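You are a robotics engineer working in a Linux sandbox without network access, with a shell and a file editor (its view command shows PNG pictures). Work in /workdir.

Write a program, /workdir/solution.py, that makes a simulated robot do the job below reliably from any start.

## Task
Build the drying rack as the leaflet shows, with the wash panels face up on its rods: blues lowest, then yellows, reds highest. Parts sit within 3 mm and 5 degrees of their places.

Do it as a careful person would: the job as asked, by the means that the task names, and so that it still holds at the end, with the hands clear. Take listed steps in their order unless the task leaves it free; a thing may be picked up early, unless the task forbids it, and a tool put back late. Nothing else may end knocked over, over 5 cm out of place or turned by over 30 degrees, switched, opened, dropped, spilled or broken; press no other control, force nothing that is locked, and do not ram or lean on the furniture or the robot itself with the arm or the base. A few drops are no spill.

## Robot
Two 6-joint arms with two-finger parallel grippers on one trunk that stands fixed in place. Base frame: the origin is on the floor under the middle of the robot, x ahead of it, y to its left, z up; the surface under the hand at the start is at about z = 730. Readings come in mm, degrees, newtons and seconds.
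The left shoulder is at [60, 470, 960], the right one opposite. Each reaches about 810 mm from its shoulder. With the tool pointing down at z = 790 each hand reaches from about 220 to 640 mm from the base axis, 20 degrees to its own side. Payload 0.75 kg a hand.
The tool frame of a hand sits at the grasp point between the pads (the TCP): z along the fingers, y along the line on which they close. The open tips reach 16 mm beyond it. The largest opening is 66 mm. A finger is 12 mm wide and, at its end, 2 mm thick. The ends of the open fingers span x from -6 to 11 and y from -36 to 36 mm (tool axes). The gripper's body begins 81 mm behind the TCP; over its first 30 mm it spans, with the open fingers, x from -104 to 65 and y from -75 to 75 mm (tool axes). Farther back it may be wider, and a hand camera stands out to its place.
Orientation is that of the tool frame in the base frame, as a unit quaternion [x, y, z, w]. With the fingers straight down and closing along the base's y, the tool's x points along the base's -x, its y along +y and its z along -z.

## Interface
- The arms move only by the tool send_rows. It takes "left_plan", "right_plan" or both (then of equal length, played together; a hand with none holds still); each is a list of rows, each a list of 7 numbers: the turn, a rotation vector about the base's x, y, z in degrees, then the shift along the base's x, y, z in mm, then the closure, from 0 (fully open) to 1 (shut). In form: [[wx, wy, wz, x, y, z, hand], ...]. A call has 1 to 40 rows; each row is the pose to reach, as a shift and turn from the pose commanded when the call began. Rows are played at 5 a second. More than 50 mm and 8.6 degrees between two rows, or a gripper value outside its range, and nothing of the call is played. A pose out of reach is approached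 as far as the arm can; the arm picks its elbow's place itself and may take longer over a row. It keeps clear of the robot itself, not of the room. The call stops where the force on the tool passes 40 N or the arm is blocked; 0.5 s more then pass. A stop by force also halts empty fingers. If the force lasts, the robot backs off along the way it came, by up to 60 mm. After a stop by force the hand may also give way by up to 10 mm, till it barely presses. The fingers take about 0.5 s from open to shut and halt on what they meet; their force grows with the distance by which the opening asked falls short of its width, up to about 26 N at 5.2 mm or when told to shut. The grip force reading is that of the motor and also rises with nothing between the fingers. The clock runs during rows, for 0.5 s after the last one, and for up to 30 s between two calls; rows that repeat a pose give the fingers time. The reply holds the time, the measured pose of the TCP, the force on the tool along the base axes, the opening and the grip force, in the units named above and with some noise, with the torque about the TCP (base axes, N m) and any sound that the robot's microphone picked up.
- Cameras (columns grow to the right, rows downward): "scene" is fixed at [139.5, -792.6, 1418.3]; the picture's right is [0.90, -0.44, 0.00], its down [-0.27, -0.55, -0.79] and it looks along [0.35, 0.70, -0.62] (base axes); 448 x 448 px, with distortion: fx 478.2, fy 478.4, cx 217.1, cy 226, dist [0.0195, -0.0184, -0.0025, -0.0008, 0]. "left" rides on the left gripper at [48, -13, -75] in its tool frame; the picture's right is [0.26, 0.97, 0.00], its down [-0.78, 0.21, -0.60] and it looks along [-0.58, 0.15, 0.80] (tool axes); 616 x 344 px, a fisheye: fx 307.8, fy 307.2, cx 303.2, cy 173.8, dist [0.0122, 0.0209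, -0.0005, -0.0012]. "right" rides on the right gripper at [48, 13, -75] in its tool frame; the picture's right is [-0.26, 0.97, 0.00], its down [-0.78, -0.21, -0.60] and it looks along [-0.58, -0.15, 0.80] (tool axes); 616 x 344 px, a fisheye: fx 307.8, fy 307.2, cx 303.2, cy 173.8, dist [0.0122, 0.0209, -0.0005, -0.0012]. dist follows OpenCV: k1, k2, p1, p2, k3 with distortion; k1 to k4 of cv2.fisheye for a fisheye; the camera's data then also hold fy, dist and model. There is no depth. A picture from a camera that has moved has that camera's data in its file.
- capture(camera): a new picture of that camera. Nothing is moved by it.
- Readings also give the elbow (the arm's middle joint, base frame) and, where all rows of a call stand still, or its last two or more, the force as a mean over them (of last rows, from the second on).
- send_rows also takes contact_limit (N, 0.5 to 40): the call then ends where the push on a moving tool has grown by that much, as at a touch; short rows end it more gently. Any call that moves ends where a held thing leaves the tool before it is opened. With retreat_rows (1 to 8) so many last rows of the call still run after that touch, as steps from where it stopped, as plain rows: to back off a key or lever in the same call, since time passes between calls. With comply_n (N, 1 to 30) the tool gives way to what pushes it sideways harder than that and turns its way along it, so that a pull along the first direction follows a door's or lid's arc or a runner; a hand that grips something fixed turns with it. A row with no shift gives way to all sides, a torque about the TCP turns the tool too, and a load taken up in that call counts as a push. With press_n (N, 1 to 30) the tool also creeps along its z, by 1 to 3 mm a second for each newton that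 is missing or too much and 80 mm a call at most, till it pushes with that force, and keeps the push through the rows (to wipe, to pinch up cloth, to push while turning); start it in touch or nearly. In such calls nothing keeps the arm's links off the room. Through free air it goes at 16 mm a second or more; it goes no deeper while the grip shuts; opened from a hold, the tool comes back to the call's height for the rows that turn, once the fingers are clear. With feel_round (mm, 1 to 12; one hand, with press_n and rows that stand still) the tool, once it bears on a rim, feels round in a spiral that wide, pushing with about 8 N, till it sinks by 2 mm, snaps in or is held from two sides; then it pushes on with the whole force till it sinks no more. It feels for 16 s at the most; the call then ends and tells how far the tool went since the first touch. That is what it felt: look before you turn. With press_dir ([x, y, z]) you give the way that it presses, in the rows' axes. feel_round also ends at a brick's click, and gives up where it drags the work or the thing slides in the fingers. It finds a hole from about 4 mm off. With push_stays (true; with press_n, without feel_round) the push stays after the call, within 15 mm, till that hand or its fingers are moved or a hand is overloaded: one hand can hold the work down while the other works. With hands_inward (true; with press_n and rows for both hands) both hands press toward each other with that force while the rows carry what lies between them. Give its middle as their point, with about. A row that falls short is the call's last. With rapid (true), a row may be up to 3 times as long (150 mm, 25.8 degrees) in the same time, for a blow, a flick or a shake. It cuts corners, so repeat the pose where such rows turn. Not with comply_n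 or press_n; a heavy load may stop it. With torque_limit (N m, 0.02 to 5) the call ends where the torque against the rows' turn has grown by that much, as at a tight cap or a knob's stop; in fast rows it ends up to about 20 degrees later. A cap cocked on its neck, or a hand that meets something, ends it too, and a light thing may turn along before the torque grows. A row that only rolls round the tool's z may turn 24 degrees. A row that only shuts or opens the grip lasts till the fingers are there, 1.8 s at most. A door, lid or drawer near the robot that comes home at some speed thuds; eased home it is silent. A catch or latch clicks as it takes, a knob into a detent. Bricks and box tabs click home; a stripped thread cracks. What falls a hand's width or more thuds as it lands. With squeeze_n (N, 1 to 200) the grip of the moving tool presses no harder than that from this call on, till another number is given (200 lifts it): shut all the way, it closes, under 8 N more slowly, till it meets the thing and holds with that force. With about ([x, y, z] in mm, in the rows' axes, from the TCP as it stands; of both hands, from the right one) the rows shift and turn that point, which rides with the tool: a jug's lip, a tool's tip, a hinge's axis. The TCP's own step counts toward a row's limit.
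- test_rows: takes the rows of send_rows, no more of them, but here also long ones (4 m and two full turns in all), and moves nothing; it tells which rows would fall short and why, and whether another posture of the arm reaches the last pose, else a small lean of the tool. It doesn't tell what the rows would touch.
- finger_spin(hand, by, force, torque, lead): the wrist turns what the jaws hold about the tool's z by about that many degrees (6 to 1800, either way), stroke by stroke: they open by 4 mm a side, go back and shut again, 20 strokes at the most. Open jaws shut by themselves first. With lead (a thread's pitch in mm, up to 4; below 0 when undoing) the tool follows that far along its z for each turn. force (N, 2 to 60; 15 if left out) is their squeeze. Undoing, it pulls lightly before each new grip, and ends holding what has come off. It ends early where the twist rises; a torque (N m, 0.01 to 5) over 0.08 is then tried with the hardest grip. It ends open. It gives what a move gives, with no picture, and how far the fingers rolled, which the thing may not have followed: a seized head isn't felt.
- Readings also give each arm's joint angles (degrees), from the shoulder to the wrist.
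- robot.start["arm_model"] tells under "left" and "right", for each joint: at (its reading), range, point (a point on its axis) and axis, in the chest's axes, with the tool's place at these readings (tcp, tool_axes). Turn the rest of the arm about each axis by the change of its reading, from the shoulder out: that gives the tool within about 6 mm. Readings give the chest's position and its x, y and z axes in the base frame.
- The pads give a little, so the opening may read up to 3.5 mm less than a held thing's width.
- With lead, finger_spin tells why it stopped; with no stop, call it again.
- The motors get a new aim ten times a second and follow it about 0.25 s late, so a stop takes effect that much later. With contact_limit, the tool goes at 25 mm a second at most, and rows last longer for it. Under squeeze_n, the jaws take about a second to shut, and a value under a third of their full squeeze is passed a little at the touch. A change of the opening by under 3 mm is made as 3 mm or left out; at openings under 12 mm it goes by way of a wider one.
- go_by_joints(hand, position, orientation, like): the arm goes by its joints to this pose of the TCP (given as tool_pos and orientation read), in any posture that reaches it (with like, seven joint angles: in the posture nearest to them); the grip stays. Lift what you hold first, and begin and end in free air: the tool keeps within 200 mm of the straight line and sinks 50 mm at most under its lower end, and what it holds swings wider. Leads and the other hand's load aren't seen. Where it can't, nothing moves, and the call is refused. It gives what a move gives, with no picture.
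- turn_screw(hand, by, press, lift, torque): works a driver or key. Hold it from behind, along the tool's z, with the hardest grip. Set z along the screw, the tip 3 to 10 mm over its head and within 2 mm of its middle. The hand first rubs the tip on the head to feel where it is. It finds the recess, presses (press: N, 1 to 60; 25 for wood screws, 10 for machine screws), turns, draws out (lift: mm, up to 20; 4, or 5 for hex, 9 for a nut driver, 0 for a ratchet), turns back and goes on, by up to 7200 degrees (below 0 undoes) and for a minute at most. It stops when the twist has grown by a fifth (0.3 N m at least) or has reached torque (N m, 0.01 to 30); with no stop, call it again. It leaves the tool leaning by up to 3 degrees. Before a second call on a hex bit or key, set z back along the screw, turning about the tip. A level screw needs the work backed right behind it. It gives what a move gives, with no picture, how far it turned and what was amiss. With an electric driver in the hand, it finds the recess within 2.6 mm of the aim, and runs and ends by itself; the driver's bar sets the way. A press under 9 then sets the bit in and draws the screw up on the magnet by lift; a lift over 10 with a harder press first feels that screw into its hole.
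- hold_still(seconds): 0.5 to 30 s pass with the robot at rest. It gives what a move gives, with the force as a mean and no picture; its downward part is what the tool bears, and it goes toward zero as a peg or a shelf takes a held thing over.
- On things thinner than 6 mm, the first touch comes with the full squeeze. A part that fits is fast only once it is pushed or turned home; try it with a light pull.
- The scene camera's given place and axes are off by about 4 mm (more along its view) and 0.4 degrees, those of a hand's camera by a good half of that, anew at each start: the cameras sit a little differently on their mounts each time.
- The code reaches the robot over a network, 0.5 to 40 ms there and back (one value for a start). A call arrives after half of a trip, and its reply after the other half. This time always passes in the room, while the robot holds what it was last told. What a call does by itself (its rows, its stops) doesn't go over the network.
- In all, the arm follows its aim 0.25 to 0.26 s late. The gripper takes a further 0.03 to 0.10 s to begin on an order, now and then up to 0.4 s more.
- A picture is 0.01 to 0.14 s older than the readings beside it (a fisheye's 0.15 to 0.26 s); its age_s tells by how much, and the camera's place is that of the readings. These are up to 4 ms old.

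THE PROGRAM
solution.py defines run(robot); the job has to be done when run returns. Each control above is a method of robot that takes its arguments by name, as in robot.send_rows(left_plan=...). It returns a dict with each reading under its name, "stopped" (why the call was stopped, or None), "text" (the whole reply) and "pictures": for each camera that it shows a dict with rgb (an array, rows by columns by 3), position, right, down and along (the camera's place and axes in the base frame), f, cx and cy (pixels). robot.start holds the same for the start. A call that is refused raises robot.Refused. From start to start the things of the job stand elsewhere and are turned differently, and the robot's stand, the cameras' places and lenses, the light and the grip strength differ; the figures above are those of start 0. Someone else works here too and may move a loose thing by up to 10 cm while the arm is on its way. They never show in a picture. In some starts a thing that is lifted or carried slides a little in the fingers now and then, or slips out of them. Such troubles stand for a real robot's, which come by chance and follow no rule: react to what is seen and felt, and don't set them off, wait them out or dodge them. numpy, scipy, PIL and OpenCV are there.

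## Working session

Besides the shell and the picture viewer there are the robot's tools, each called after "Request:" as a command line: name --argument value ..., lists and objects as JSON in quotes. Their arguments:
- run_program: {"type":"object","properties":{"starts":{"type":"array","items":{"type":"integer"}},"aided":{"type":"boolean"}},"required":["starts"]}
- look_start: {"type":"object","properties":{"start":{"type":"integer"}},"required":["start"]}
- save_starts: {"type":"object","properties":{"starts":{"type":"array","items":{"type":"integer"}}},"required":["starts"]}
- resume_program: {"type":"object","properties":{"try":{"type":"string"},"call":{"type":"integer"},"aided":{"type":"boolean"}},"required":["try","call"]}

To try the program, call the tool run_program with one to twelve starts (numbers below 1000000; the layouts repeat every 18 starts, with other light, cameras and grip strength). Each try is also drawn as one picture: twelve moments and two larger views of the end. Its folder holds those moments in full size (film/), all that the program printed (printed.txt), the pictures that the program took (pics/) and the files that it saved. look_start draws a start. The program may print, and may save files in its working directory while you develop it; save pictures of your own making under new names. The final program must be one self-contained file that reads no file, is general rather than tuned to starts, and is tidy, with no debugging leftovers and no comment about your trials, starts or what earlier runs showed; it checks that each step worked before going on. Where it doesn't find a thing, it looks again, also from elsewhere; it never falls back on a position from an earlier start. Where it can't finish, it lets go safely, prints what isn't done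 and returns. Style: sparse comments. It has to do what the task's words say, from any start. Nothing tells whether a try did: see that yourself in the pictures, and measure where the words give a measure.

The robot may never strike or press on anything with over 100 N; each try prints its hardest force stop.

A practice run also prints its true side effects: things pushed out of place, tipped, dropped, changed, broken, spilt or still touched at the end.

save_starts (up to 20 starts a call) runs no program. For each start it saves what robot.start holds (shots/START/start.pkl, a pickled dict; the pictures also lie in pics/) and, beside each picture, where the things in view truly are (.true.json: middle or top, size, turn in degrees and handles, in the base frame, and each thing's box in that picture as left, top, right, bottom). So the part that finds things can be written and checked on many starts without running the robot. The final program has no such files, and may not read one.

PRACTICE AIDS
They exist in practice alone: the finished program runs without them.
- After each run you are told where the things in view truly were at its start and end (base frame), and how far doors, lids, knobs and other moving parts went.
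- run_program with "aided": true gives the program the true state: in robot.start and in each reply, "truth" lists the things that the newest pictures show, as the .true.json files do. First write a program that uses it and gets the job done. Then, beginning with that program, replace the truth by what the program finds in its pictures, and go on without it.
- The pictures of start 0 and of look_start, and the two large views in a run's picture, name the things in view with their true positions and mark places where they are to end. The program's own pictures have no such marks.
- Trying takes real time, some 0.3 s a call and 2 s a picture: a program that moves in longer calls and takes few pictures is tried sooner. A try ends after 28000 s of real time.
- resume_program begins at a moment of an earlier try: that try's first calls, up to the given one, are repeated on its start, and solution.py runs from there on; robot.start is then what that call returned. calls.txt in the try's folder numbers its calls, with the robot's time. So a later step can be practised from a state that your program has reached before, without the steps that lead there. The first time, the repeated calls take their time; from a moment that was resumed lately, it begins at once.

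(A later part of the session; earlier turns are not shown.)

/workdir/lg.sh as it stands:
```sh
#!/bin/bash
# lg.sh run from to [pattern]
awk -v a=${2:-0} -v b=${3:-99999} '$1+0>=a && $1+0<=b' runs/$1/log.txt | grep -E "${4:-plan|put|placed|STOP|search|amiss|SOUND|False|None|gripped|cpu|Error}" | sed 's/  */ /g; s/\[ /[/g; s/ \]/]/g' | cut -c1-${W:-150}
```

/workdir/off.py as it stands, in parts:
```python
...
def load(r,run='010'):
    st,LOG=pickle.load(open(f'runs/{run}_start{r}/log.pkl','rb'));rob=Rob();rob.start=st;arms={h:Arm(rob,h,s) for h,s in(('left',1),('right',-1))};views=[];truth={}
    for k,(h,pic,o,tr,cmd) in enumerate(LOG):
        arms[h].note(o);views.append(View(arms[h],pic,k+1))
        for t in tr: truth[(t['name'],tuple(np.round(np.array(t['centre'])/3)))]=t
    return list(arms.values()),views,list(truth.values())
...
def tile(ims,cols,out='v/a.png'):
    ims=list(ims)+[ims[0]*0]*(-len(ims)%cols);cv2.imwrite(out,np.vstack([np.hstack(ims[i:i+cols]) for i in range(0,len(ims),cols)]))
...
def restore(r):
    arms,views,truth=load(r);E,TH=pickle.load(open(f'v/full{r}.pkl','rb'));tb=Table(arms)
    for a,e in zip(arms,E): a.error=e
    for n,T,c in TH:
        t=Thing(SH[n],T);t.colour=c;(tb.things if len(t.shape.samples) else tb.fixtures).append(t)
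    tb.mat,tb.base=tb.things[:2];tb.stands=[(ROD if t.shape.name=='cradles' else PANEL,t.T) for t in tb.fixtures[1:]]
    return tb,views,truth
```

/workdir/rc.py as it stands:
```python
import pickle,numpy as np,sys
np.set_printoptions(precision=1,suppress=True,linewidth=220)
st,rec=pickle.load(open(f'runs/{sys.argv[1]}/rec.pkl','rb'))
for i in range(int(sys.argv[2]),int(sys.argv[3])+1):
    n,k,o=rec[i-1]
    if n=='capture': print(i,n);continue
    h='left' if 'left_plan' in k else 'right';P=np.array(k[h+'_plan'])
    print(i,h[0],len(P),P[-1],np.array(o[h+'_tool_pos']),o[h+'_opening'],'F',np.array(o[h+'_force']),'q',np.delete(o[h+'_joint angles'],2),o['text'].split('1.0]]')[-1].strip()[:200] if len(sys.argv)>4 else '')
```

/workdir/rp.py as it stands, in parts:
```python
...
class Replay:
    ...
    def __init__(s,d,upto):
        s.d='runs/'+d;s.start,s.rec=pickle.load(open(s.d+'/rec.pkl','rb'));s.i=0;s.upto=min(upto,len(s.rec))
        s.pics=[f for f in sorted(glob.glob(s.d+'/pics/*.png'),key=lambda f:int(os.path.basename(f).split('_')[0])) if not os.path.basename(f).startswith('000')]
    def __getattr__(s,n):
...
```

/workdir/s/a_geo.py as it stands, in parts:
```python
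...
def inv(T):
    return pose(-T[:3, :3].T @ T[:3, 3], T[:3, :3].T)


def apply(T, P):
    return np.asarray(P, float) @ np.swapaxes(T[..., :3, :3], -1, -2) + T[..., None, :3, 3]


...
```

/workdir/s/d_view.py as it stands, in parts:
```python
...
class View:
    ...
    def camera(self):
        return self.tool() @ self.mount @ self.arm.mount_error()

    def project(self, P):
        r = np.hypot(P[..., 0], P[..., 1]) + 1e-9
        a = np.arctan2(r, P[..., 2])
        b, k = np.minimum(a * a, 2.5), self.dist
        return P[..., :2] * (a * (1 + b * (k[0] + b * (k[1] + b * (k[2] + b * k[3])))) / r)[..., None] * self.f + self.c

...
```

View /workdir/v/a.png

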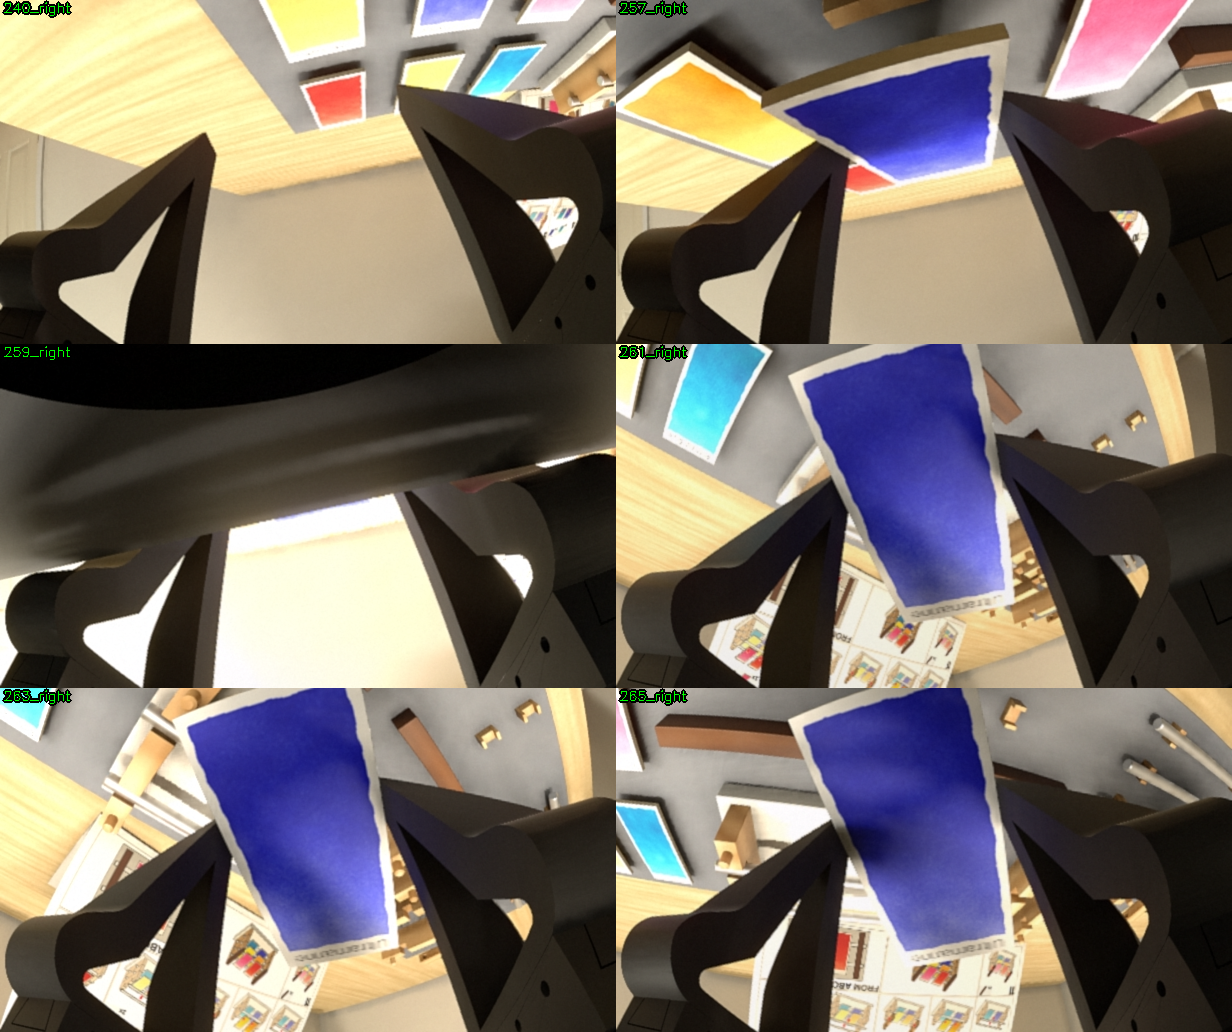

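```bash
cd /workdir; export OMP_NUM_THREADS=1; python - <<'E'
import cv2,numpy as np,glob
a=cv2.imread('shots/0/pics/000_scene.png');fs=sorted(glob.glob('runs/018_start10/film/*.png'));print(fs[:14])
b=cv2.imread(fs[10]);b=cv2.resize(b,(448,448))
g=lambda im:cv2.resize((255*(im/255.)**.55).astype(np.uint8),None,fx=1.45,fy=1.45,interpolation=cv2.INTER_CUBIC)
cv2.imwrite('v/a.png',np.hstack([g(a),g(b)]))
import pickle
st,rec=pickle.load(open('runs/018_start10/rec.pkl','rb'))
for i in (202,204,219): print(rec[i][2]['text'][:60],'...',rec[i][2]['text'][-400:])
E
python rc.py 018_start10 203 206 | cut -c1-170
```

```text
['runs/018_start10/film/00_0s.png', 'runs/018_start10/film/01_27s.png', 'runs/018_start10/film/02_46s.png', 'runs/018_start10/film/03_72s.png', 'runs/018_start10/film/04_126s.png', 'runs/018_start10/film/05_161s.png', 'runs/018_start10/film/06_191s.png', 'runs/018_start10/film/07_241s.png', 'runs/018_start10/film/08_303s.png', 'runs/018_start10/film/09_377s.png', 'runs/018_start10/film/10_444s.png', 'runs/018_start10/film/11_529s.png']
time_s: 436.6
left_tool_pos: [299.4, 334.9, 980.6]
left_orie ... ce: [0.9, 0.3, 1.5]
right_mean force: [0.54, 0.33, 1.27]
right_wrist_torque: [0.02, 0.02, 0.0]
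right_opening: 66.0
right_grip_force: 0.0
right_joint angles: [66.9, 2.0, 0.0, 150.1, -81.1, 38.5, 139.5]
right_elbow: [88.0, -406.1, 1258.1]
right joints allow a turn about the tool's z of: [30.0, -310.0]
chest position: [-0.0, -0.1, 960.1]
chest axes: [[1.0, 0.0, 0.0], [0.0, 1.0, 0.0], [0.0, 0.0, 1.0]]
time_s: 438.6
left_tool_pos: [299.4, 334.9, 980.7]
left_orie ... 4, -0.2, 1.4]
right_mean force: [-0.95, -1.02, 1.05]
right_wrist_torque: [-0.01, -0.04, 0.03]
right_opening: 66.0
right_grip_force: 0.1
right_joint angles: [65.3, 16.7, 0.0, 145.3, -95.5, 36.8, 155.7]
right_elbow: [120.0, -340.0, 1229.8]
right joints allow a turn about the tool's z of: [20.0, -50.0]
chest position: [-0.0, -0.1, 960.1]
chest axes: [[1.0, 0.0, 0.0], [0.0, 1.0, 0.0], [0.0, 0.0, 1.0]]
time_s: 474.0
left_tool_pos: [299.5, 334.9, 980.8]
left_orie ... t_joint angles: [86.9, 16.7, 0.0, 133.0, -64.1, 47.9, 140.7]
right_elbow: [68.1, -327.0, 1229.9]
right hand out of reach, approached as far as the arm can: row 7 (row 7: the arm would meet the robot's body; short by 16.0 mm and 0.0 degrees)
right joints allow a turn about the tool's z of: [0.0, 0.0]
chest position: [-0.0, -0.1, 960.1]
chest axes: [[1.0, 0.0, 0.0], [0.0, 1.0, 0.0], [0.0, 0.0, 1.0]]
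203 r 7 [  3.1 -11.3   3.   12.   21.5 -10.5   0. ] [ 277.7 -272.9  845.5] 66.0 F [0.9 0.3 1.5] q [ 66.9   2.  150.1 -81.1  38.5 139.5] 
204 capture
205 r 6 [  1.3   0.6  -0.3  18.4  24.6 -46.6   0. ] [ 291.7 -250.8  796.1] 66.0 F [-0.4 -0.2  1.4] q [ 65.3  16.7 145.3 -95.5  36.8 155.7] 
206 r 11 [ -0.1   0.1   0.1  -2.7  21.9 -19.3   0. ] [ 292.  -230.3  776.8] 66.0 F [ 0.6 -0.4  1.5] q [ 67.3  22.8 141.1 -96.3  37.7 159.2] 
```

View /workdir/v/a.png

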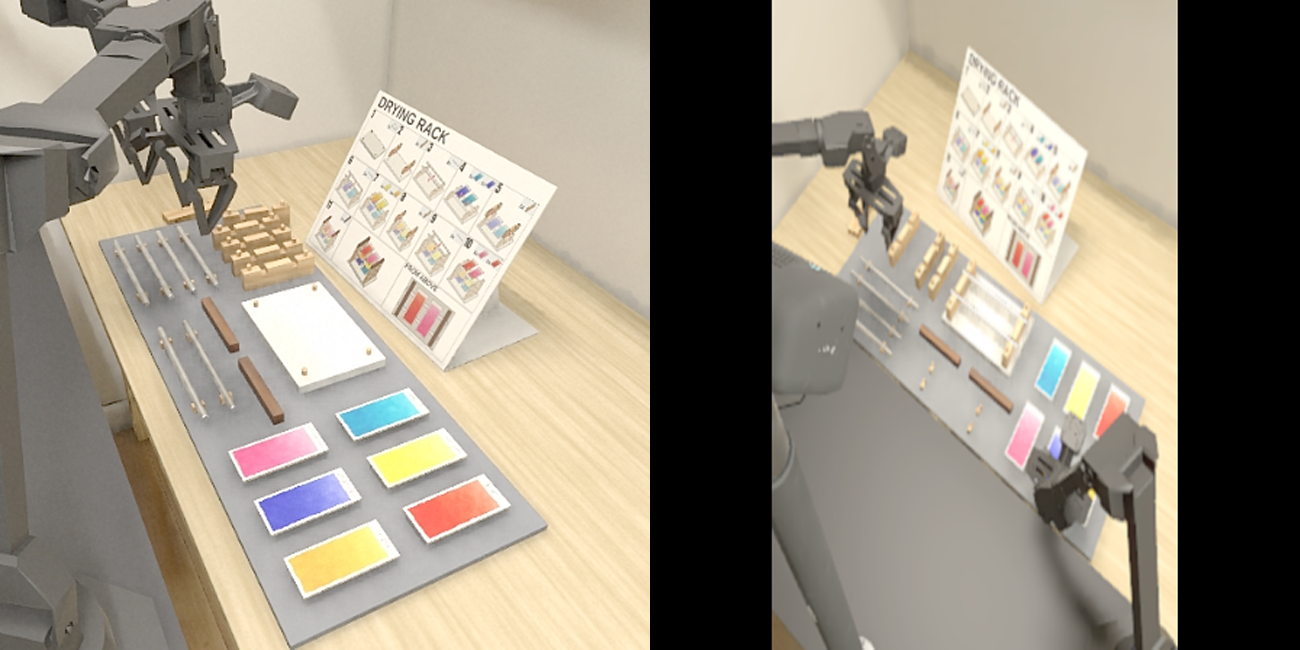

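```bash
cd /workdir; export OMP_NUM_THREADS=1; cat > t22.py <<'E'
exec(open('rp.py').read())
import json
tb,views,truth=restore(0)
cands=[(170,840,(0,0,255)),(180,820,(0,255,0)),(190,800,(255,0,0)),(160,860,(0,255,255))]
ims=[]
for k in (2,4,14,16):
    v=views[k];im=np.ascontiguousarray((255*(v.image[:,:,::-1]/65280.)**.6).astype(np.uint8))
    for x,z,c in cands:
        P=apply(inv(v.camera()),[(x,y,z) for y in range(-600,601,15)])
        for u in v.project(P[P[:,2]>20]): cv2.circle(im,tuple(map(int,u)),1,c,-1)
    ims.append(im)
tile(ims,2,'v/b.png')
J=json.load(open('shots/0/pics/000_scene.json'));im=cv2.imread('shots/0/pics/000_scene.png');im=cv2.resize((255*(im/255.)**.55).astype(np.uint8),(688,688))
A=np.array([J['right'],J['down'],J['along']])
for x,z,c in cands:
    for y in range(-600,601,25):
        p=A@(np.array([x,y,z])-J['position']);cv2.circle(im,(int((p[0]/p[2]*J['f']+J['cx'])*688/448),int((p[1]/p[2]*J['f']+J['cy'])*688/448)),1+(y%200==0),c,-1)
cv2.imwrite('v/a.png',np.hstack([cv2.imread('v/b.png'),im[:,:300]]))
E
python t22.py
```

```text
(no output)
```

View /workdir/v/a.png

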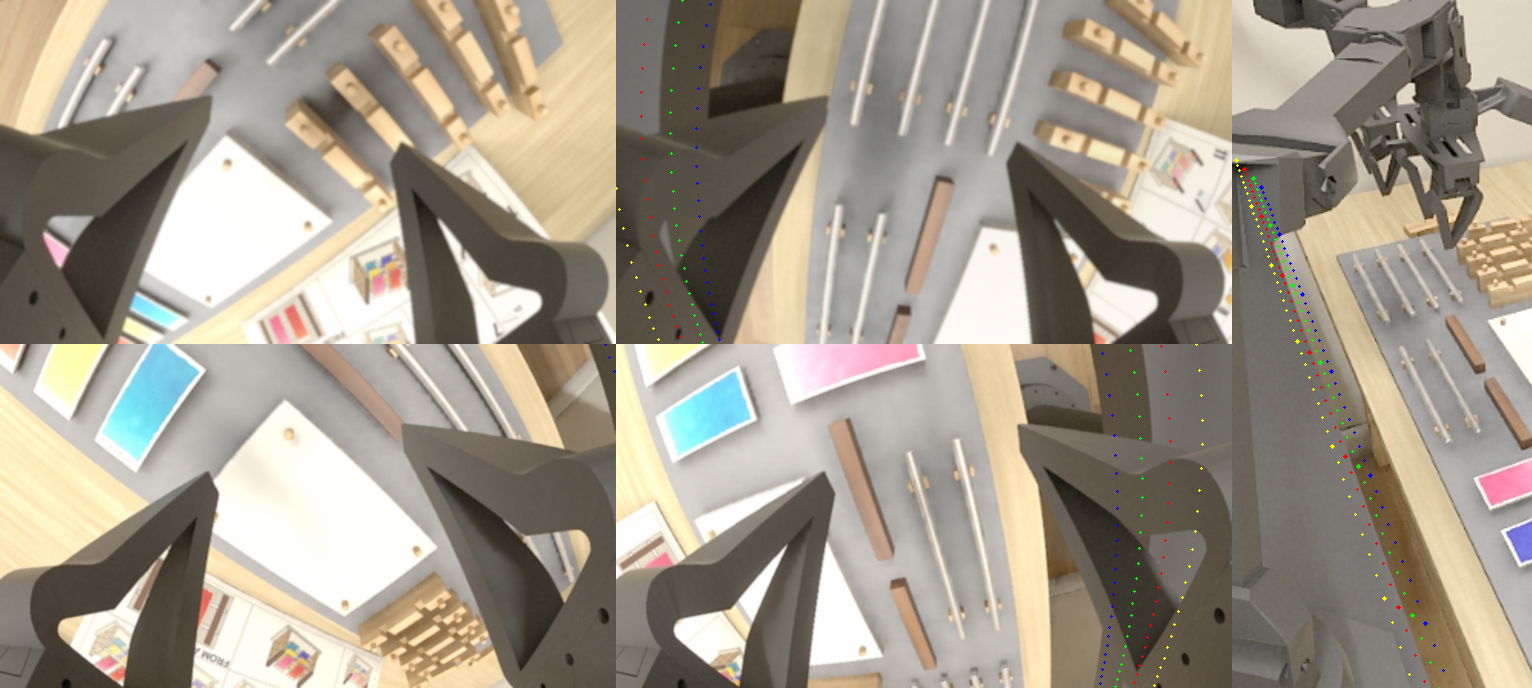

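```bash
cd /workdir; export OMP_NUM_THREADS=1; cat > oor.py <<'E'
import pickle,sys,glob,re,numpy as np
for d in sorted(glob.glob(f'runs/{sys.argv[1]}_*')):
    try: st,rec=pickle.load(open(d+'/rec.pkl','rb'))
    except Exception: continue
    for i,(n,k,o) in enumerate(rec):
        for l in o.get('text','').splitlines():
            if 'out of reach' in l or 'short' in l:
                h=l.split()[0];print(d[5:],i+1,o.get(h+'_tool_pos'),np.delete(o.get(h+'_joint angles',[0]*7),2).round(),l.split('(',1)[-1][:110])
E
python oor.py 018 | head -20; python -c "
import pickle;print(pickle.load(open('runs/018_start0/rec.pkl','rb'))[0]['arm_model']['left']['range'])"; W=130 ./lg.sh 018_start2 50 300 'plan|placed|put|to |STOP|search|amiss|found|seen s|grip' | sed 's/ mm up//; s/plan the//' | head -80
```

```text
018_start10 151 [258.9, -172.8, 805.7] [ 72.  18. 130. -59.  36. 124.] row 4: the arm would meet the robot's body; short by 12.0 mm and 0.0 degrees)
018_start10 152 [258.9, -172.9, 805.5] [ 72.  18. 130. -59.  36. 124.] row 1: the arm would meet the robot's body; short by 12.0 mm and 1.0 degrees)
018_start10 153 [258.9, -173.1, 805.4] [ 72.  18. 130. -59.  36. 124.] row 1: the arm would meet the robot's body; short by 20.0 mm and 2.0 degrees)
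018_start10 154 [258.8, -177.4, 803.6] [ 72.  18. 131. -59.  36. 125.] row 1: the arm would meet the robot's body; short by 10.0 mm and 1.0 degrees)
018_start10 155 [261.3, -195.1, 801.5] [ 71.  17. 133. -59.  36. 124.] row 7: the arm would meet the robot's body; short by 6.0 mm and 1.0 degrees)
018_start10 156 [261.5, -199.8, 801.4] [ 71.  17. 133. -58.  36. 123.] row 6: the arm would meet the robot's body; short by 4.0 mm and 0.0 degrees)
018_start10 157 [261.2, -205.2, 800.9] [ 70.  16. 134. -58.  36. 123.] row 6: the arm would meet the robot's body; short by 4.0 mm and 0.0 degrees)
018_start10 158 [262.6, -208.2, 801.7] [ 70.  16. 135. -59.  36. 124.] row 7: the arm would meet the robot's body; short by 6.0 mm and 1.0 degrees)
018_start10 159 [261.1, -213.3, 801.4] [ 70.  15. 135. -59.  36. 123.] row 6: the arm would meet the robot's body; short by 3.0 mm and 0.0 degrees)
018_start10 160 [259.5, -218.9, 801.4] [ 70.  15. 136. -59.  36. 124.] row 6: the arm would meet the robot's body; short by 5.0 mm and 1.0 degrees)
018_start10 161 [260.5, -224.9, 801.8] [ 69.  14. 137. -60.  36. 124.] row 6: the arm would meet the robot's body; short by 4.0 mm and 0.0 degrees)
018_start10 162 [260.6, -224.7, 801.8] [ 69.  14. 137. -60.  36. 124.] row 1: the arm would meet the robot's body; short by 13.0 mm and 1.0 degrees)
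018_start10 165 [260.0, -212.7, 803.1] [ 70.  14. 137. -64.  34. 128.] row 6: the arm would meet the robot's body; short by 3.0 mm and 0.0 degrees)
018_start10 166 [260.1, -212.3, 803.1] [ 70.  14. 137. -64.  34. 128.] row 1: the arm would meet the robot's body; short by 5.0 mm and 1.0 degrees)
018_start10 167 [260.7, -215.3, 802.1] [ 70.  14. 137. -63.  34. 127.] row 7: the arm would meet the robot's body; short by 4.0 mm and 0.0 degrees)
018_start10 168 [261.4, -220.6, 801.5] [ 69.  14. 138. -62.  34. 126.] row 6: the arm would meet the robot's body; short by 3.0 mm and 0.0 degrees)
018_start10 169 [261.0, -224.6, 802.1] [ 69.  14. 138. -62.  34. 126.] row 6: the arm would meet the robot's body; short by 4.0 mm and 0.0 degrees)
018_start10 170 [259.4, -228.0, 802.6] [ 69.  13. 139. -62.  34. 126.] row 6: the arm would meet the robot's body; short by 3.0 mm and 0.0 degrees)
018_start10 171 [259.9, -233.7, 802.5] [ 68.  13. 140. -62.  34. 125.] row 6: the arm would meet the robot's body; short by 3.0 mm and 0.0 degrees)
018_start10 172 [261.2, -237.6, 801.8] [ 68.  13. 140. -63.  34. 126.] row 7: the arm would meet the robot's body; short by 5.0 mm and 1.0 degrees)
[[-175.0, 175.0], [-104.0, 70.0], [0.0, 0.0], [2.0, 178.0], [-175.0, 175.0], [-105.0, 126.0], [-175.0, 175.0]]
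50 found panel [95.8 89.8] 76.7 [409.2 -232. 753.5] [-0. -0. -0.4] True
50 found panel [98.6 80.9] 79.1 [560.1 -318. 753.5] [0. 0. -0.5] True
50 found panel [99.4 85.7] 69.5 [562.1 -148.4 753.5] [-0. 0. -0.6] True
50 found panel [90.7 83.4] 67.9 [408.5 -317. 753.5] [-0. 0. -0.4] True
50 found panel [86.8 87.6] 67.1 [410. -147.1 753.6] [0. 0. -0.6] True
50 found panel [96.3 75.7] 57.3 [560.7 -233.3 753.5] [-0. 0. -0.5] True
50 found side [89.7 85.5] 58.7 [573.6 312.3 760.] [0. 0. -0.3] True
50 found side [84.8 85.6] 55.4 [567.9 204.3 760.] [0. 0. -15.4] True
50 found side [89.6 80.2] 53.8 [573.9 360.2 760.] [-0. 0. -0.5] True
50 found side [84.5 82.1] 56.5 [573.3 264.2 760.] [0. 0. -0.3] True
50 found side [80.3 77.7] 48.2 [607.3 467.9 760.] [-0. -0. 20.5] True
50 found side [62.2 38.7] 36.9 [530.6 312.5 760.] [0. 0. -0.2] False
50 found side [61.1 37.9] 38.2 [530.1 264.4 760.] [0. 0. -0.2] False
50 found side [56.8 33.3] 34.0 [526.3 215.9 760.] [0. 0. -15.6] False
50 found cap [94. 92.7] 58.8 [435.9 134. 751.] [0. -0. -90.3] True
50 found cap [91.3 84.7] 60.9 [434.7 -29.6 751.] [-0. -0. -90.4] True
50 found rod [94.5 101.2] 93.0 [388.6 337.3 753.5] [-0. -0. -90.5] True
50 found rod [90.8 84.8] 92.7 [428.7 337.3 753.5] [0. 0. -90.6] True
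50 found rod [90.8 93.2] 83.9 [467.7 336.9 753.5] [0. 0. -90.3] True
50 found rod [86.7 90.5] 82.4 [348.4 338. 753.5] [0. 0. -89.8] True
50 found rod [70.4 82.4] 89.9 [387.8 52.8 753.5] [-0. -0. -90.3] True
50 found rod [64. 81.7] 91.7 [347.9 52.8 753.5] [-0. -0. -89.6] True
50 found side [90.8 82.4] 52.1 [431.2 502.5 738.] [2. -126.4 -126.4] True
50  left side, 18 5.3 True left from [568. 204.3 760.] grasp [-12.6 0. 35. 0. -12. 0.] 38
53 seen side True [92.9 75.4] [82. 63.] [-0.2 -0. 0. 0.1 0.1 0.]
58 gripped 15.0 [0.5 -0.4 0.9 0. 0.1 0.1]
60 to True 0.6 [552.2 140.7 759.5]
61 STOPPED stopped in row 11 (left hand): the held thing left the tool; the commanded pose is now the measured one
64 search side [481.5 139.8 769.5]
68 found side [93.4 88.1] 59.5 [457.2 144.5 767.] [30.8 -109.6 -109.6] True
70 seen side True [95.8 94.] [93. 65.] [-0. -0. 0.3 0.1 -0. 0.1]
70  left side, 18 30.3 False left from [457.2 144.5 767.] grasp [0. -8. 41.6 40.6 -40.6 83.2] 50
72 seen side True [94.9 65.6] [76. 59.] [0.6 -1.3 0.3 -0. 0.1 0.4]
80 gripped 44.1 [-0.2 1. -0.8 0.3 -0.1 0.3]
82 to False 11.7 [543. 212. 742.]
84 to False 11.5 [543. 212. 742.]
94 seen side True [95.5 82.6] [87. 67.] [0.5 1.1 -0.1 0.2 -0.1 -0.6]
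94 placed [543.5 213. 759.9]
94  left side, 18 5.3 True left from [607.7 468. 760.] grasp [-12.6 0. 35. 0. -12. 0.] 38
96 seen side True [87.7 78.7] [79. 59.] [-0.4 -0.1 -0.1 0. 0.1 0.2]
101 gripped 15.0 [0.6 -1.1 0.2 0.3 0.1 -0.3]
103 to True 0.6 [552.4 141.1 759.5]
105 to True 0.6 [552.5 140.8 759.5]
108 put [0.4 -0. 0.5 0. -0.2 -0.1]
113 seen side True [90.6 75.8] [94. 89.] [0.5 -0.3 -0.1 0. 0. 0.]
113 placed [0.5 -0.3 -0.1 0. 0. 0.]
113  right side, 18 18.5 False left from [543.5 213. 759.9] grasp [-0. 0. 35.1 0. -22. 0.] 38
115 seen side True [87.1 96.3] [60. 52.] [0.1 0.1 0. 0.2 -0.1 -0.1]
120 gripped 15.0 [-0.2 -0.4 0.2 0.1 -0. -0.1]
122 to False 13.4 [500. 52.3 759.5]
124 to False 13.4 [500. 52.3 759.5]
133 seen side True [94.8 79.1] [95. 89.] [0.9 -0.2 -0. -0. -0.2 0.1]
133 placed [500.8 52. 777.4]
133  right side, 18 12.8 True right from [500.8 52. 777.4] grasp [-15.4 0. 35. 0. -32. 0.] 38
136 seen side True [82.1 81.7] [76. 58.] [-0.1 0.9 0.1 0.1 0. 0.]
160  right side, 18 15.9 True right from [500.7 52.9 777.5] grasp [-2.8 0. 34.6 0. -42. 0.] 38
162 seen side True [92.9 83.7] [54. 41.] [-0.1 0.5 -0.1 0.1 0.1 0.]
168 gripped 15.0 [-0.8 -1.3 -1.4 -0.2 0.3 -0.5]
170 to True 3.9 [550.3 -35.9 759.4]
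172 to True 3.8 [551.3 -36.2 759.4]
184 put [2.2 1.4 16.4 0.2 -0.4 -0.1]
185 to True 3.8 [551.3 -36.2 759.4]
187 to True 6.9 [548.7 -40.2 759.4]
197 put [1.1 -0.7 13.3 0. 0.1 -0.1]
198 to True 6.9 [548.7 -40.2 759.4]
200 to True 7.2 [547.2 -39.8 759.4]
208 put [-0.3 1.9 13.4 0.4 -0.3 0.1]
209 to True 7.2 [547.2 -39.8 759.4]
211 to True 7.3 [547. -40.9 759.4]
216 put [2.8 1.6 11.6 0.1 -0.6 0.1]
217 to True 7.3 [547. -40.9 759.4]
219 to True 7.4 [547.3 -40.7 759.4]
224 put [1.5 3. 12.2 0.4 -0.6 0.2]
225 to True 7.4 [547.3 -40.7 759.4]
227 to True 7.5 [547.6 -40.4 759.4]
233 put [1.6 0.1 12.3 0.2 -0.6 0.4]
234 to False 8.6 [583. -92.3 742.]
236 to False 8.8 [569. -92.2 742.]
245 seen side True [97.9 93.1] [92. 85.] [1.2 0.4 -0.3 0.1 0.1 -0.2]
245 placed [570.2 -91.8 759.7]
```

```bash
cd /workdir; export OMP_NUM_THREADS=1; cat > pic.py <<'E'
# pic.py RUN cols scale call call ... : pictures taken at (or last before) these calls, turned upright
import pickle,sys,glob,os,cv2,numpy as np
d='runs/'+sys.argv[1];st,rec=pickle.load(open(d+'/rec.pkl','rb'));cols=int(sys.argv[2]);s=float(sys.argv[3])
P=[f for f in sorted(glob.glob(d+'/pics/*.png'),key=lambda f:int(os.path.basename(f).split('_')[0])) if not os.path.basename(f).startswith('000')]
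ims=[]
for c in map(int,sys.argv[4:]):
    j=sum(r[0]=='capture' for r in rec[:c])-1;im=cv2.imread(P[j])[::-1,::-1];im=cv2.resize((255*(im/255.)**.85).astype(np.uint8),None,fx=s,fy=s,interpolation=cv2.INTER_AREA)
    cv2.putText(im,str(c),(3,14),0,.5,(0,255,0),1);ims.append(im)
ims+=[ims[0]*0]*(-len(ims)%cols);cv2.imwrite('v/a.png',np.vstack([np.hstack(ims[i:i+cols]) for i in range(0,len(ims),cols)]))
E
W=150 ./lg.sh 018_start2 136 187 'down|settle|in hand|look' | head -50; W=130 ./lg.sh 018_start2 245 300 'plan|placed|put|to |STOP|search|amiss|found|seen s|grip|hand' | sed 's/ mm up//; s/plan the//'; python pic.py 018_start2 2 1 162 170 172 187 219 281
```

```text
136 look 42 right [0. -0.9 -0.7 -0.1 -0. -0.2] [0.1 1.3 0.] m91/43 b94/58 s77/143 s81/149 s93/120 c78/99 r110/70 r117/142 r114/142 r129/38 r129/45 s77
138 settle [4.3 1. 8.3 0.6 -0.6 0.1]
139 settle [-3.2 -1. -4.9 -0.3 0.5 0.1]
140 settle [1. 2.4 6.5 0.4 -0.8 0.]
141 settle [0.4 0.3 4.5 0.1 -0.1 0.2]
142 down [0.7 -0.7 -2.7 -0.1 -0.2 0.2]
144 settle [0.3 1.2 4.6 0.1 -0.3 -0.1]
145 settle [-0.9 -1.4 -4.7 -0.1 0.2 0.1]
146 settle [-1.1 -0.9 -0.7 -0.2 0.1 0.3]
147 down [-1.3 -1.4 -8.2 -0.7 0.5 0.]
149 settle [-0.8 -0.7 -4.8 -0.1 0.4 -0.1]
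150 settle [1.6 1.4 3.8 0.2 -0.6 0.]
151 settle [1.2 -0.5 1. -0.1 0.1 -0.]
152 down [0.3 -1.6 -5.1 -0.8 0.5 -0.3]
154 settle [0.5 0.2 6.8 0.1 -0.4 0.2]
155 settle [-1.2 0.4 -1.7 -0.1 0.1 -0.2]
156 down [-0.6 1. -9.1 -0.8 0.8 -0.1]
162 look 43 right [0.2 -0.6 -1.1 -0.1 0. -0.1] [-0.1 0.4 -0.] m93/40 b97/49 s75/141 s80/131 s93/128 c89/84 r88/34 r115/128 r124/142 r109/41 r126/38 s8
164 settle [1.7 0.3 -0.5 -0.1 -0.1 0.1]
165 settle [-1.1 1.1 -1.5 -0.2 -0.1 0.2]
166 settle [-0.9 -0.6 -1. -0.3 0. 0.1]
167 down [-0.8 -0.9 -1.3 -0.1 0.1 -0.1]
170 look 44 right [-0. -0.2 -1.3 -0.2 0. -0.3] [-0.1 0.7 -0.2] b97/40 s63/29 s80/22 c91/85 r90/39 r109/52 r114/52 s55/75
170 in hand [93.5 87.9] [44. 31.] [-0.8 -0.3 0.3 0.2 -0. 0.1]
172 look 45 right [-0.3 -0.2 -0.1 -0.2 0.1 -0.] [1.6 -0.3 -0.3] b93/33 p92/34 p78/186 p80/137 p66/71 p80/201 s75/32 s87/155 s40/78
172 in hand [68.1 71.] [45. 29.] [-0.3 0.5 0.7 0.2 -0.1 -0.6]
174 settle [-1.1 -0.7 -2.1 0. 0.2 -0.1]
175 settle [1. -1.1 -1.1 0. -0.1 -0.]
176 settle [-0.4 1.4 0. 0. -0.1 -0.1]
177 settle [-1.4 1. 0.4 -0. 0.4 0.1]
178 settle [-1.1 1.9 0.6 0.1 -0.1 -0.]
179 settle [-2.3 0.6 -4.5 -0. 0.6 0.1]
180 settle [-0.6 0.6 -4.4 -0.1 0.2 -0.2]
181 settle [-1.4 0.1 -4.2 0.1 0.4 0.]
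182 settle [-2.1 -0.3 -4.2 -0.3 0.4 0.1]
183 settle [-1.9 -0.8 -3.8 -0.1 0.3 0.]
187 look 46 right [-0.3 -0.1 0. -0.2 0.1 -0.1] [-1.6 -4.1 -0.6] b93/27 p95/37 p75/193 p85/184 p73/81 p78/201 s79/53 s87/159 s42/73
187 in hand [87.5 64.7] [30. 15.] [5.1 -0. -4. 0.6 16. 0.8]
245 seen side True [97.9 93.1] [92. 85.] [1.2 0.4 -0.3 0.1 0.1 -0.2]
245 placed [570.2 -91.8 759.7]
245  right side, 18 9.7 True right from [570.2 -91.8 759.7] grasp [-15.4 0. 35. 0. -32. 0.] 38
247 seen side True [79.7 85.5] [67. 53.] [0.3 -0. -0.1 -0.1 -0. -0.5]
252 gripped 15.0 [0.7 -0.7 0.5 -0. 0.1 0.2]
254 in hand [92.5 93.8] [38. 30.] [-0.6 0.6 0.4 0.2 -0.3 -0.3]
254 to True 2.5 [546.4 -44.4 759.5]
256 in hand [92.5 90.6] [38. 30.] [-0.1 -0.1 0.3 -0.1 0.3 0.]
256 to True 2.5 [545.2 -43.8 759.5]
260 put [1. 2.3 11.3 0.1 -0.2 0.5]
261 to True 2.5 [545.2 -43.8 759.5]
263 in hand [97.4 93.5] [37. 29.] [-0.3 0.1 0.3 0.1 0.2 -0.]
263 to True 2.5 [545.1 -43.8 759.5]
268 put [1. -1.2 4.8 -0.3 -0.1 0.]
269 to True 2.5 [545.1 -43.8 759.5]
271 in hand [97.4 93.5] [37. 29.] [0.9 0. -0.2 -0.1 1.6 -0.]
271 to True 2.6 [542. -44.4 759.5]
273 STOPPED stopped in row 5 (right hand): the held thing left the tool; the commanded pose is now the measured one
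276 search side [552.9 -42.3 769.6]
280 found side [93.2 88.8] 34.3 [549.8 -12.8 767.] [3.3 125.8 125.8] True
282 seen side None [88.9 57.1] [7. 12.] [-0.2 0.3 0. 0. -0. -0.1]
```

View /workdir/v/a.png

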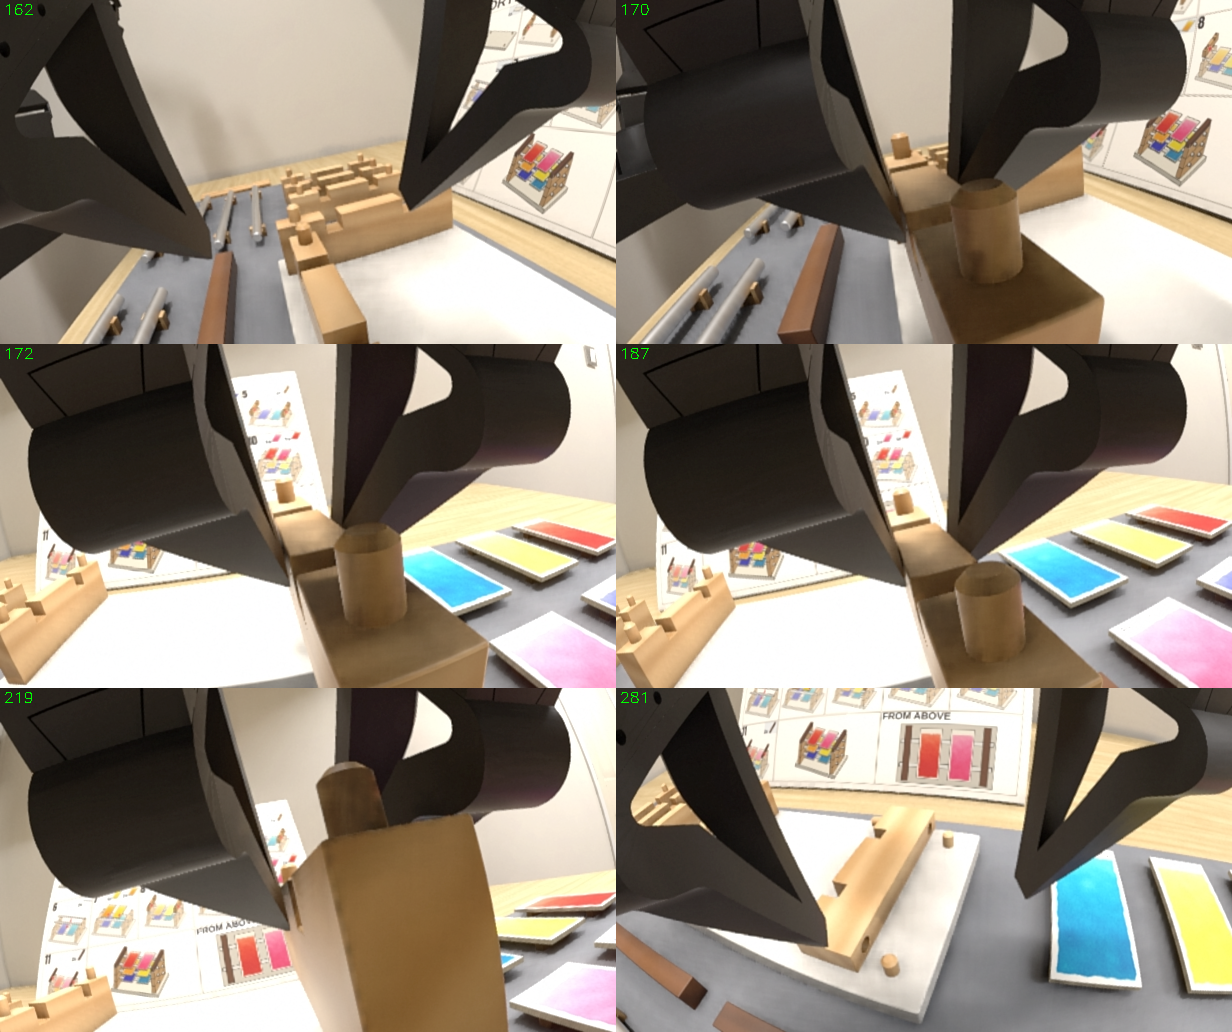

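```bash
cd /workdir; export OMP_NUM_THREADS=1; W=150 ./lg.sh 018_start2 187 236 'in hand|put'; python rc.py 018_start2 137 156 | sed 's/  */ /g' | cut -c1-150; python rc.py 018_start2 176 184 | sed 's/  */ /g' | cut -c1-150
```

```text
187 in hand [87.5 64.7] [30. 15.] [5.1 -0. -4. 0.6 16. 0.8]
197 put [1.1 -0.7 13.3 0. 0.1 -0.1]
200 in hand [96.9 73.3] [30. 13.] [2.2 0.6 -2.8 -0.6 1.4 -0.5]
208 put [-0.3 1.9 13.4 0.4 -0.3 0.1]
211 in hand [97. 89.5] [31. 17.] [1.8 -0.3 0.7 -1. 0.4 -0.4]
216 put [2.8 1.6 11.6 0.1 -0.6 0.1]
219 in hand [87.9 75.] [31. 14.] [-0.8 -0.2 -0.1 -0.3 0.3 -0.2]
224 put [1.5 3. 12.2 0.4 -0.6 0.2]
227 in hand [91.2 88.2] [32. 15.] [0.2 0.2 -0.3 0. 0.5 0.]
233 put [1.6 0.1 12.3 0.2 -0.6 0.4]
236 in hand [97.1 88.2] [32. 15.] [-0.1 0.1 -0.5 -0.1 0.3 0.3]
137 r 6 [ 0.7 -0.9 -0.1 -2. 13.5 -12.6 0.4] [506.1 40.7 841.3] 38.1 F [-0.4 -0.3 0.5] q [ 41.9 63.6 33.2 28.3 60.4 -56.6] 
138 r 11 [ -0.2 0.2 -0.2 -1.5 2. -15.7 0.4] [500.5 42. 817.2] 38.1 F [-5.4 -4.7 0.1] q [ 42.4 65. 34.8 28.4 58.4 -56.8] 
139 r 12 [ 0.6 -0.6 0.1 4.3 1. 8.3 0.4] [507.8 43.9 830.6] 38.1 F [ 0.8 1.1 -0.1] q [ 42. 65.5 31.6 28.2 59.8 -56.5] 
140 r 12 [-0.2 0.2 0. -1.6 -0.5 -2.4 0.4] [503.7 40.6 819. ] 38.1 F [-3. -3.5 -0.5] q [ 42. 65.6 33.3 28.7 59.4 -56.9] 
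141 r 12 [ 0.1 -0.3 0. 0.3 0.8 2.2 0.4] [504.3 42.6 821.1] 38.1 F [ 0.2 0.7 -0.6] q [ 42.2 65.3 33.5 28.5 58.7 -56.8] 
142 r 6 [ -0. -0.1 -0.1 0.2 -0.3 -23.2 0.4] [504.3 43.4 803.6] 38.1 F [-3.4 -1.9 0.5] q [ 42.2 66.9 33.7 29.2 57.1 -57.9] 
143 r 5 [ 1. -1.2 0.1 3.5 3.1 42.7 0.4] [506.1 45.3 826. ] 38.1 F [ 1.4 0.4 -1.7] q [ 42.2 66.4 30.5 28.2 60.3 -56.4] 
144 r 12 [ -0.9 1.2 0. -3.1 -3.2 -18. 0.4] [504.9 41.2 821. ] 38.1 F [-2.8 -3.6 0.6] q [ 42. 65.7 32.8 28.6 59.5 -57.1] 
145 r 12 [ 0.1 -0.3 -0.1 0.3 1.2 4.6 0.4] [505.9 43.9 830.4] 38.1 F [-0.1 -0.9 -1. ] q [ 42.1 65.2 31.9 28.2 59.8 -56.3] 
146 r 12 [-0. 0.1 0. -0.4 -0.7 -2.4 0.4] [506.2 43.3 826.3] 38.1 F [3.3 2.9 0. ] q [ 42.1 65.3 32.6 28.3 59.2 -56.5] 
147 r 6 [ -0.1 -0. -0. -0.3 -0.8 -26.8 0.4] [506.3 44. 809.2] 38.1 F [ 1.8 -0.4 0.6] q [ 42.1 66.2 34.4 29.4 56.3 -58.5] 
148 r 5 [ 1. -1.2 0.1 3.1 3.6 44.5 0.4] [506.1 44.1 830.9] 38.1 F [-1.4 -1.5 -0.6] q [ 42.2 65.5 31.3 28.2 60.2 -56.4] 
149 r 12 [ -0.9 1.2 -0. -4. -4.2 -18. 0.4] [505.1 42.2 830.4] 38.1 F [-4.5 -4.8 0.8] q [ 42.1 64.2 34. 28.4 58.9 -57. ] 
150 r 12 [-0.1 0.4 -0.1 -0.8 -0.7 -4.8 0.4] [502.8 40.1 821.7] 38.1 F [-2.8 -2.1 0.3] q [ 42. 64.5 35. 28.9 58.6 -57.3] 
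151 r 12 [ 0.1 -0.3 0. 0.8 0.7 1.9 0.4] [503.2 41.9 824.6] 38.1 F [-3.9 -2.1 0. ] q [ 42.2 64.2 35.2 28.8 58. -57.4] 
152 r 6 [ -0.1 -0. -0.1 0.5 -0.7 -28.4 0.4] [504.8 44.2 806.1] 38.1 F [1.4 0.7 0.2] q [ 42.2 66.1 35.2 29.8 55.8 -59.1] 
153 r 5 [ 1. -1.2 0.1 3.9 4.7 46.7 0.4] [505. 44.2 826.9] 38.1 F [-0.3 -1. -0.6] q [ 42.2 65.6 31.9 28.3 59.8 -56.6] 
154 r 12 [ -0.9 1.2 -0. -3.7 -5.3 -18. 0.4] [504.1 40.1 818.7] 38.1 F [ 2.7 3.8 -1. ] q [ 42. 65. 34.6 28.8 58.4 -57.3] 
155 r 12 [ 0.1 -0.4 0.2 0.5 0.2 6.8 0.4] [505.8 39.9 827.3] 38.1 F [ 2.7 1.1 -1.2] q [ 41.9 64.2 34.6 28.9 58.7 -57.8] 
156 r 6 [ -0.1 0. -0.2 -0.5 -0.3 -29.6 0.4] [505.8 41.6 810.1] 38.1 F [0. 0. 1.4] q [ 42. 65. 36.6 29.9 55.3 -59.5] 
176 r 11 [ 0. -0.1 -0. 0.5 -0.5 -0.5 1. ] [547.5 -32.4 806.7] 15.0 F [-2.5 -3.6 0.6] q [ 50.4 56.4 57.1 -43.4 44.7 77.5] 
177 r 11 [ 0. -0. -0. -0.1 0.5 0. 1. ] [548.4 -32.1 806.2] 15.0 F [-3. -3.1 0.7] q [ 50.5 56.7 56.7 -44.1 44.7 78.2] 
178 r 11 [-0. 0.1 0. -0.5 0.3 0.1 1. ] [548.2 -32.9 806.1] 15.0 F [-3.5 -5.4 0.9] q [ 50.3 56.6 56.9 -43.5 44.7 77.5] 
179 r 11 [ 0. -0. -0. -0.4 0.6 0.2 1. ] [549.4 -31.6 811.1] 15.0 F [-3. -3.6 2.5] q [ 50.4 56.4 56.6 -44.1 44.9 77.8] 
180 r 11 [-0. 0.2 0. -0.8 0.2 -1.5 1. ] [547.7 -31.6 811.1] 15.0 F [-3.6 -4.8 4.2] q [ 50.5 56.1 57. -43.5 44.8 77.4] 
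181 r 11 [-0. 0.1 -0.1 -0.2 0.2 -1.5 1. ] [548.5 -31.1 810.9] 15.0 F [-3.2 -4.4 4.5] q [ 50.5 56.4 56.5 -43.8 45.1 77.6] 
182 r 11 [ 0. 0.1 0. -0.5 0. -1.4 1. ] [549.2 -30.7 810.9] 15.0 F [-3.1 -4.5 4.8] q [ 50.4 56.4 56.4 -43.5 44.8 77.5] 
183 r 11 [-0.1 0.1 0. -0.7 -0.1 -1.4 1. ] [549. -30.2 810.5] 15.0 F [-2.6 -6.2 6.5] q [ 50.5 56.6 56.1 -43.4 45.1 77.4] 
184 r 14 [-0. 0.1 0. -0.6 -0.3 -1.3 1. ] [549.1 -29.7 810.6] 15.0 F [ 0.8 -0.9 4.5] q [ 50.5 56.7 56. -43.4 45.1 77.4] 
```

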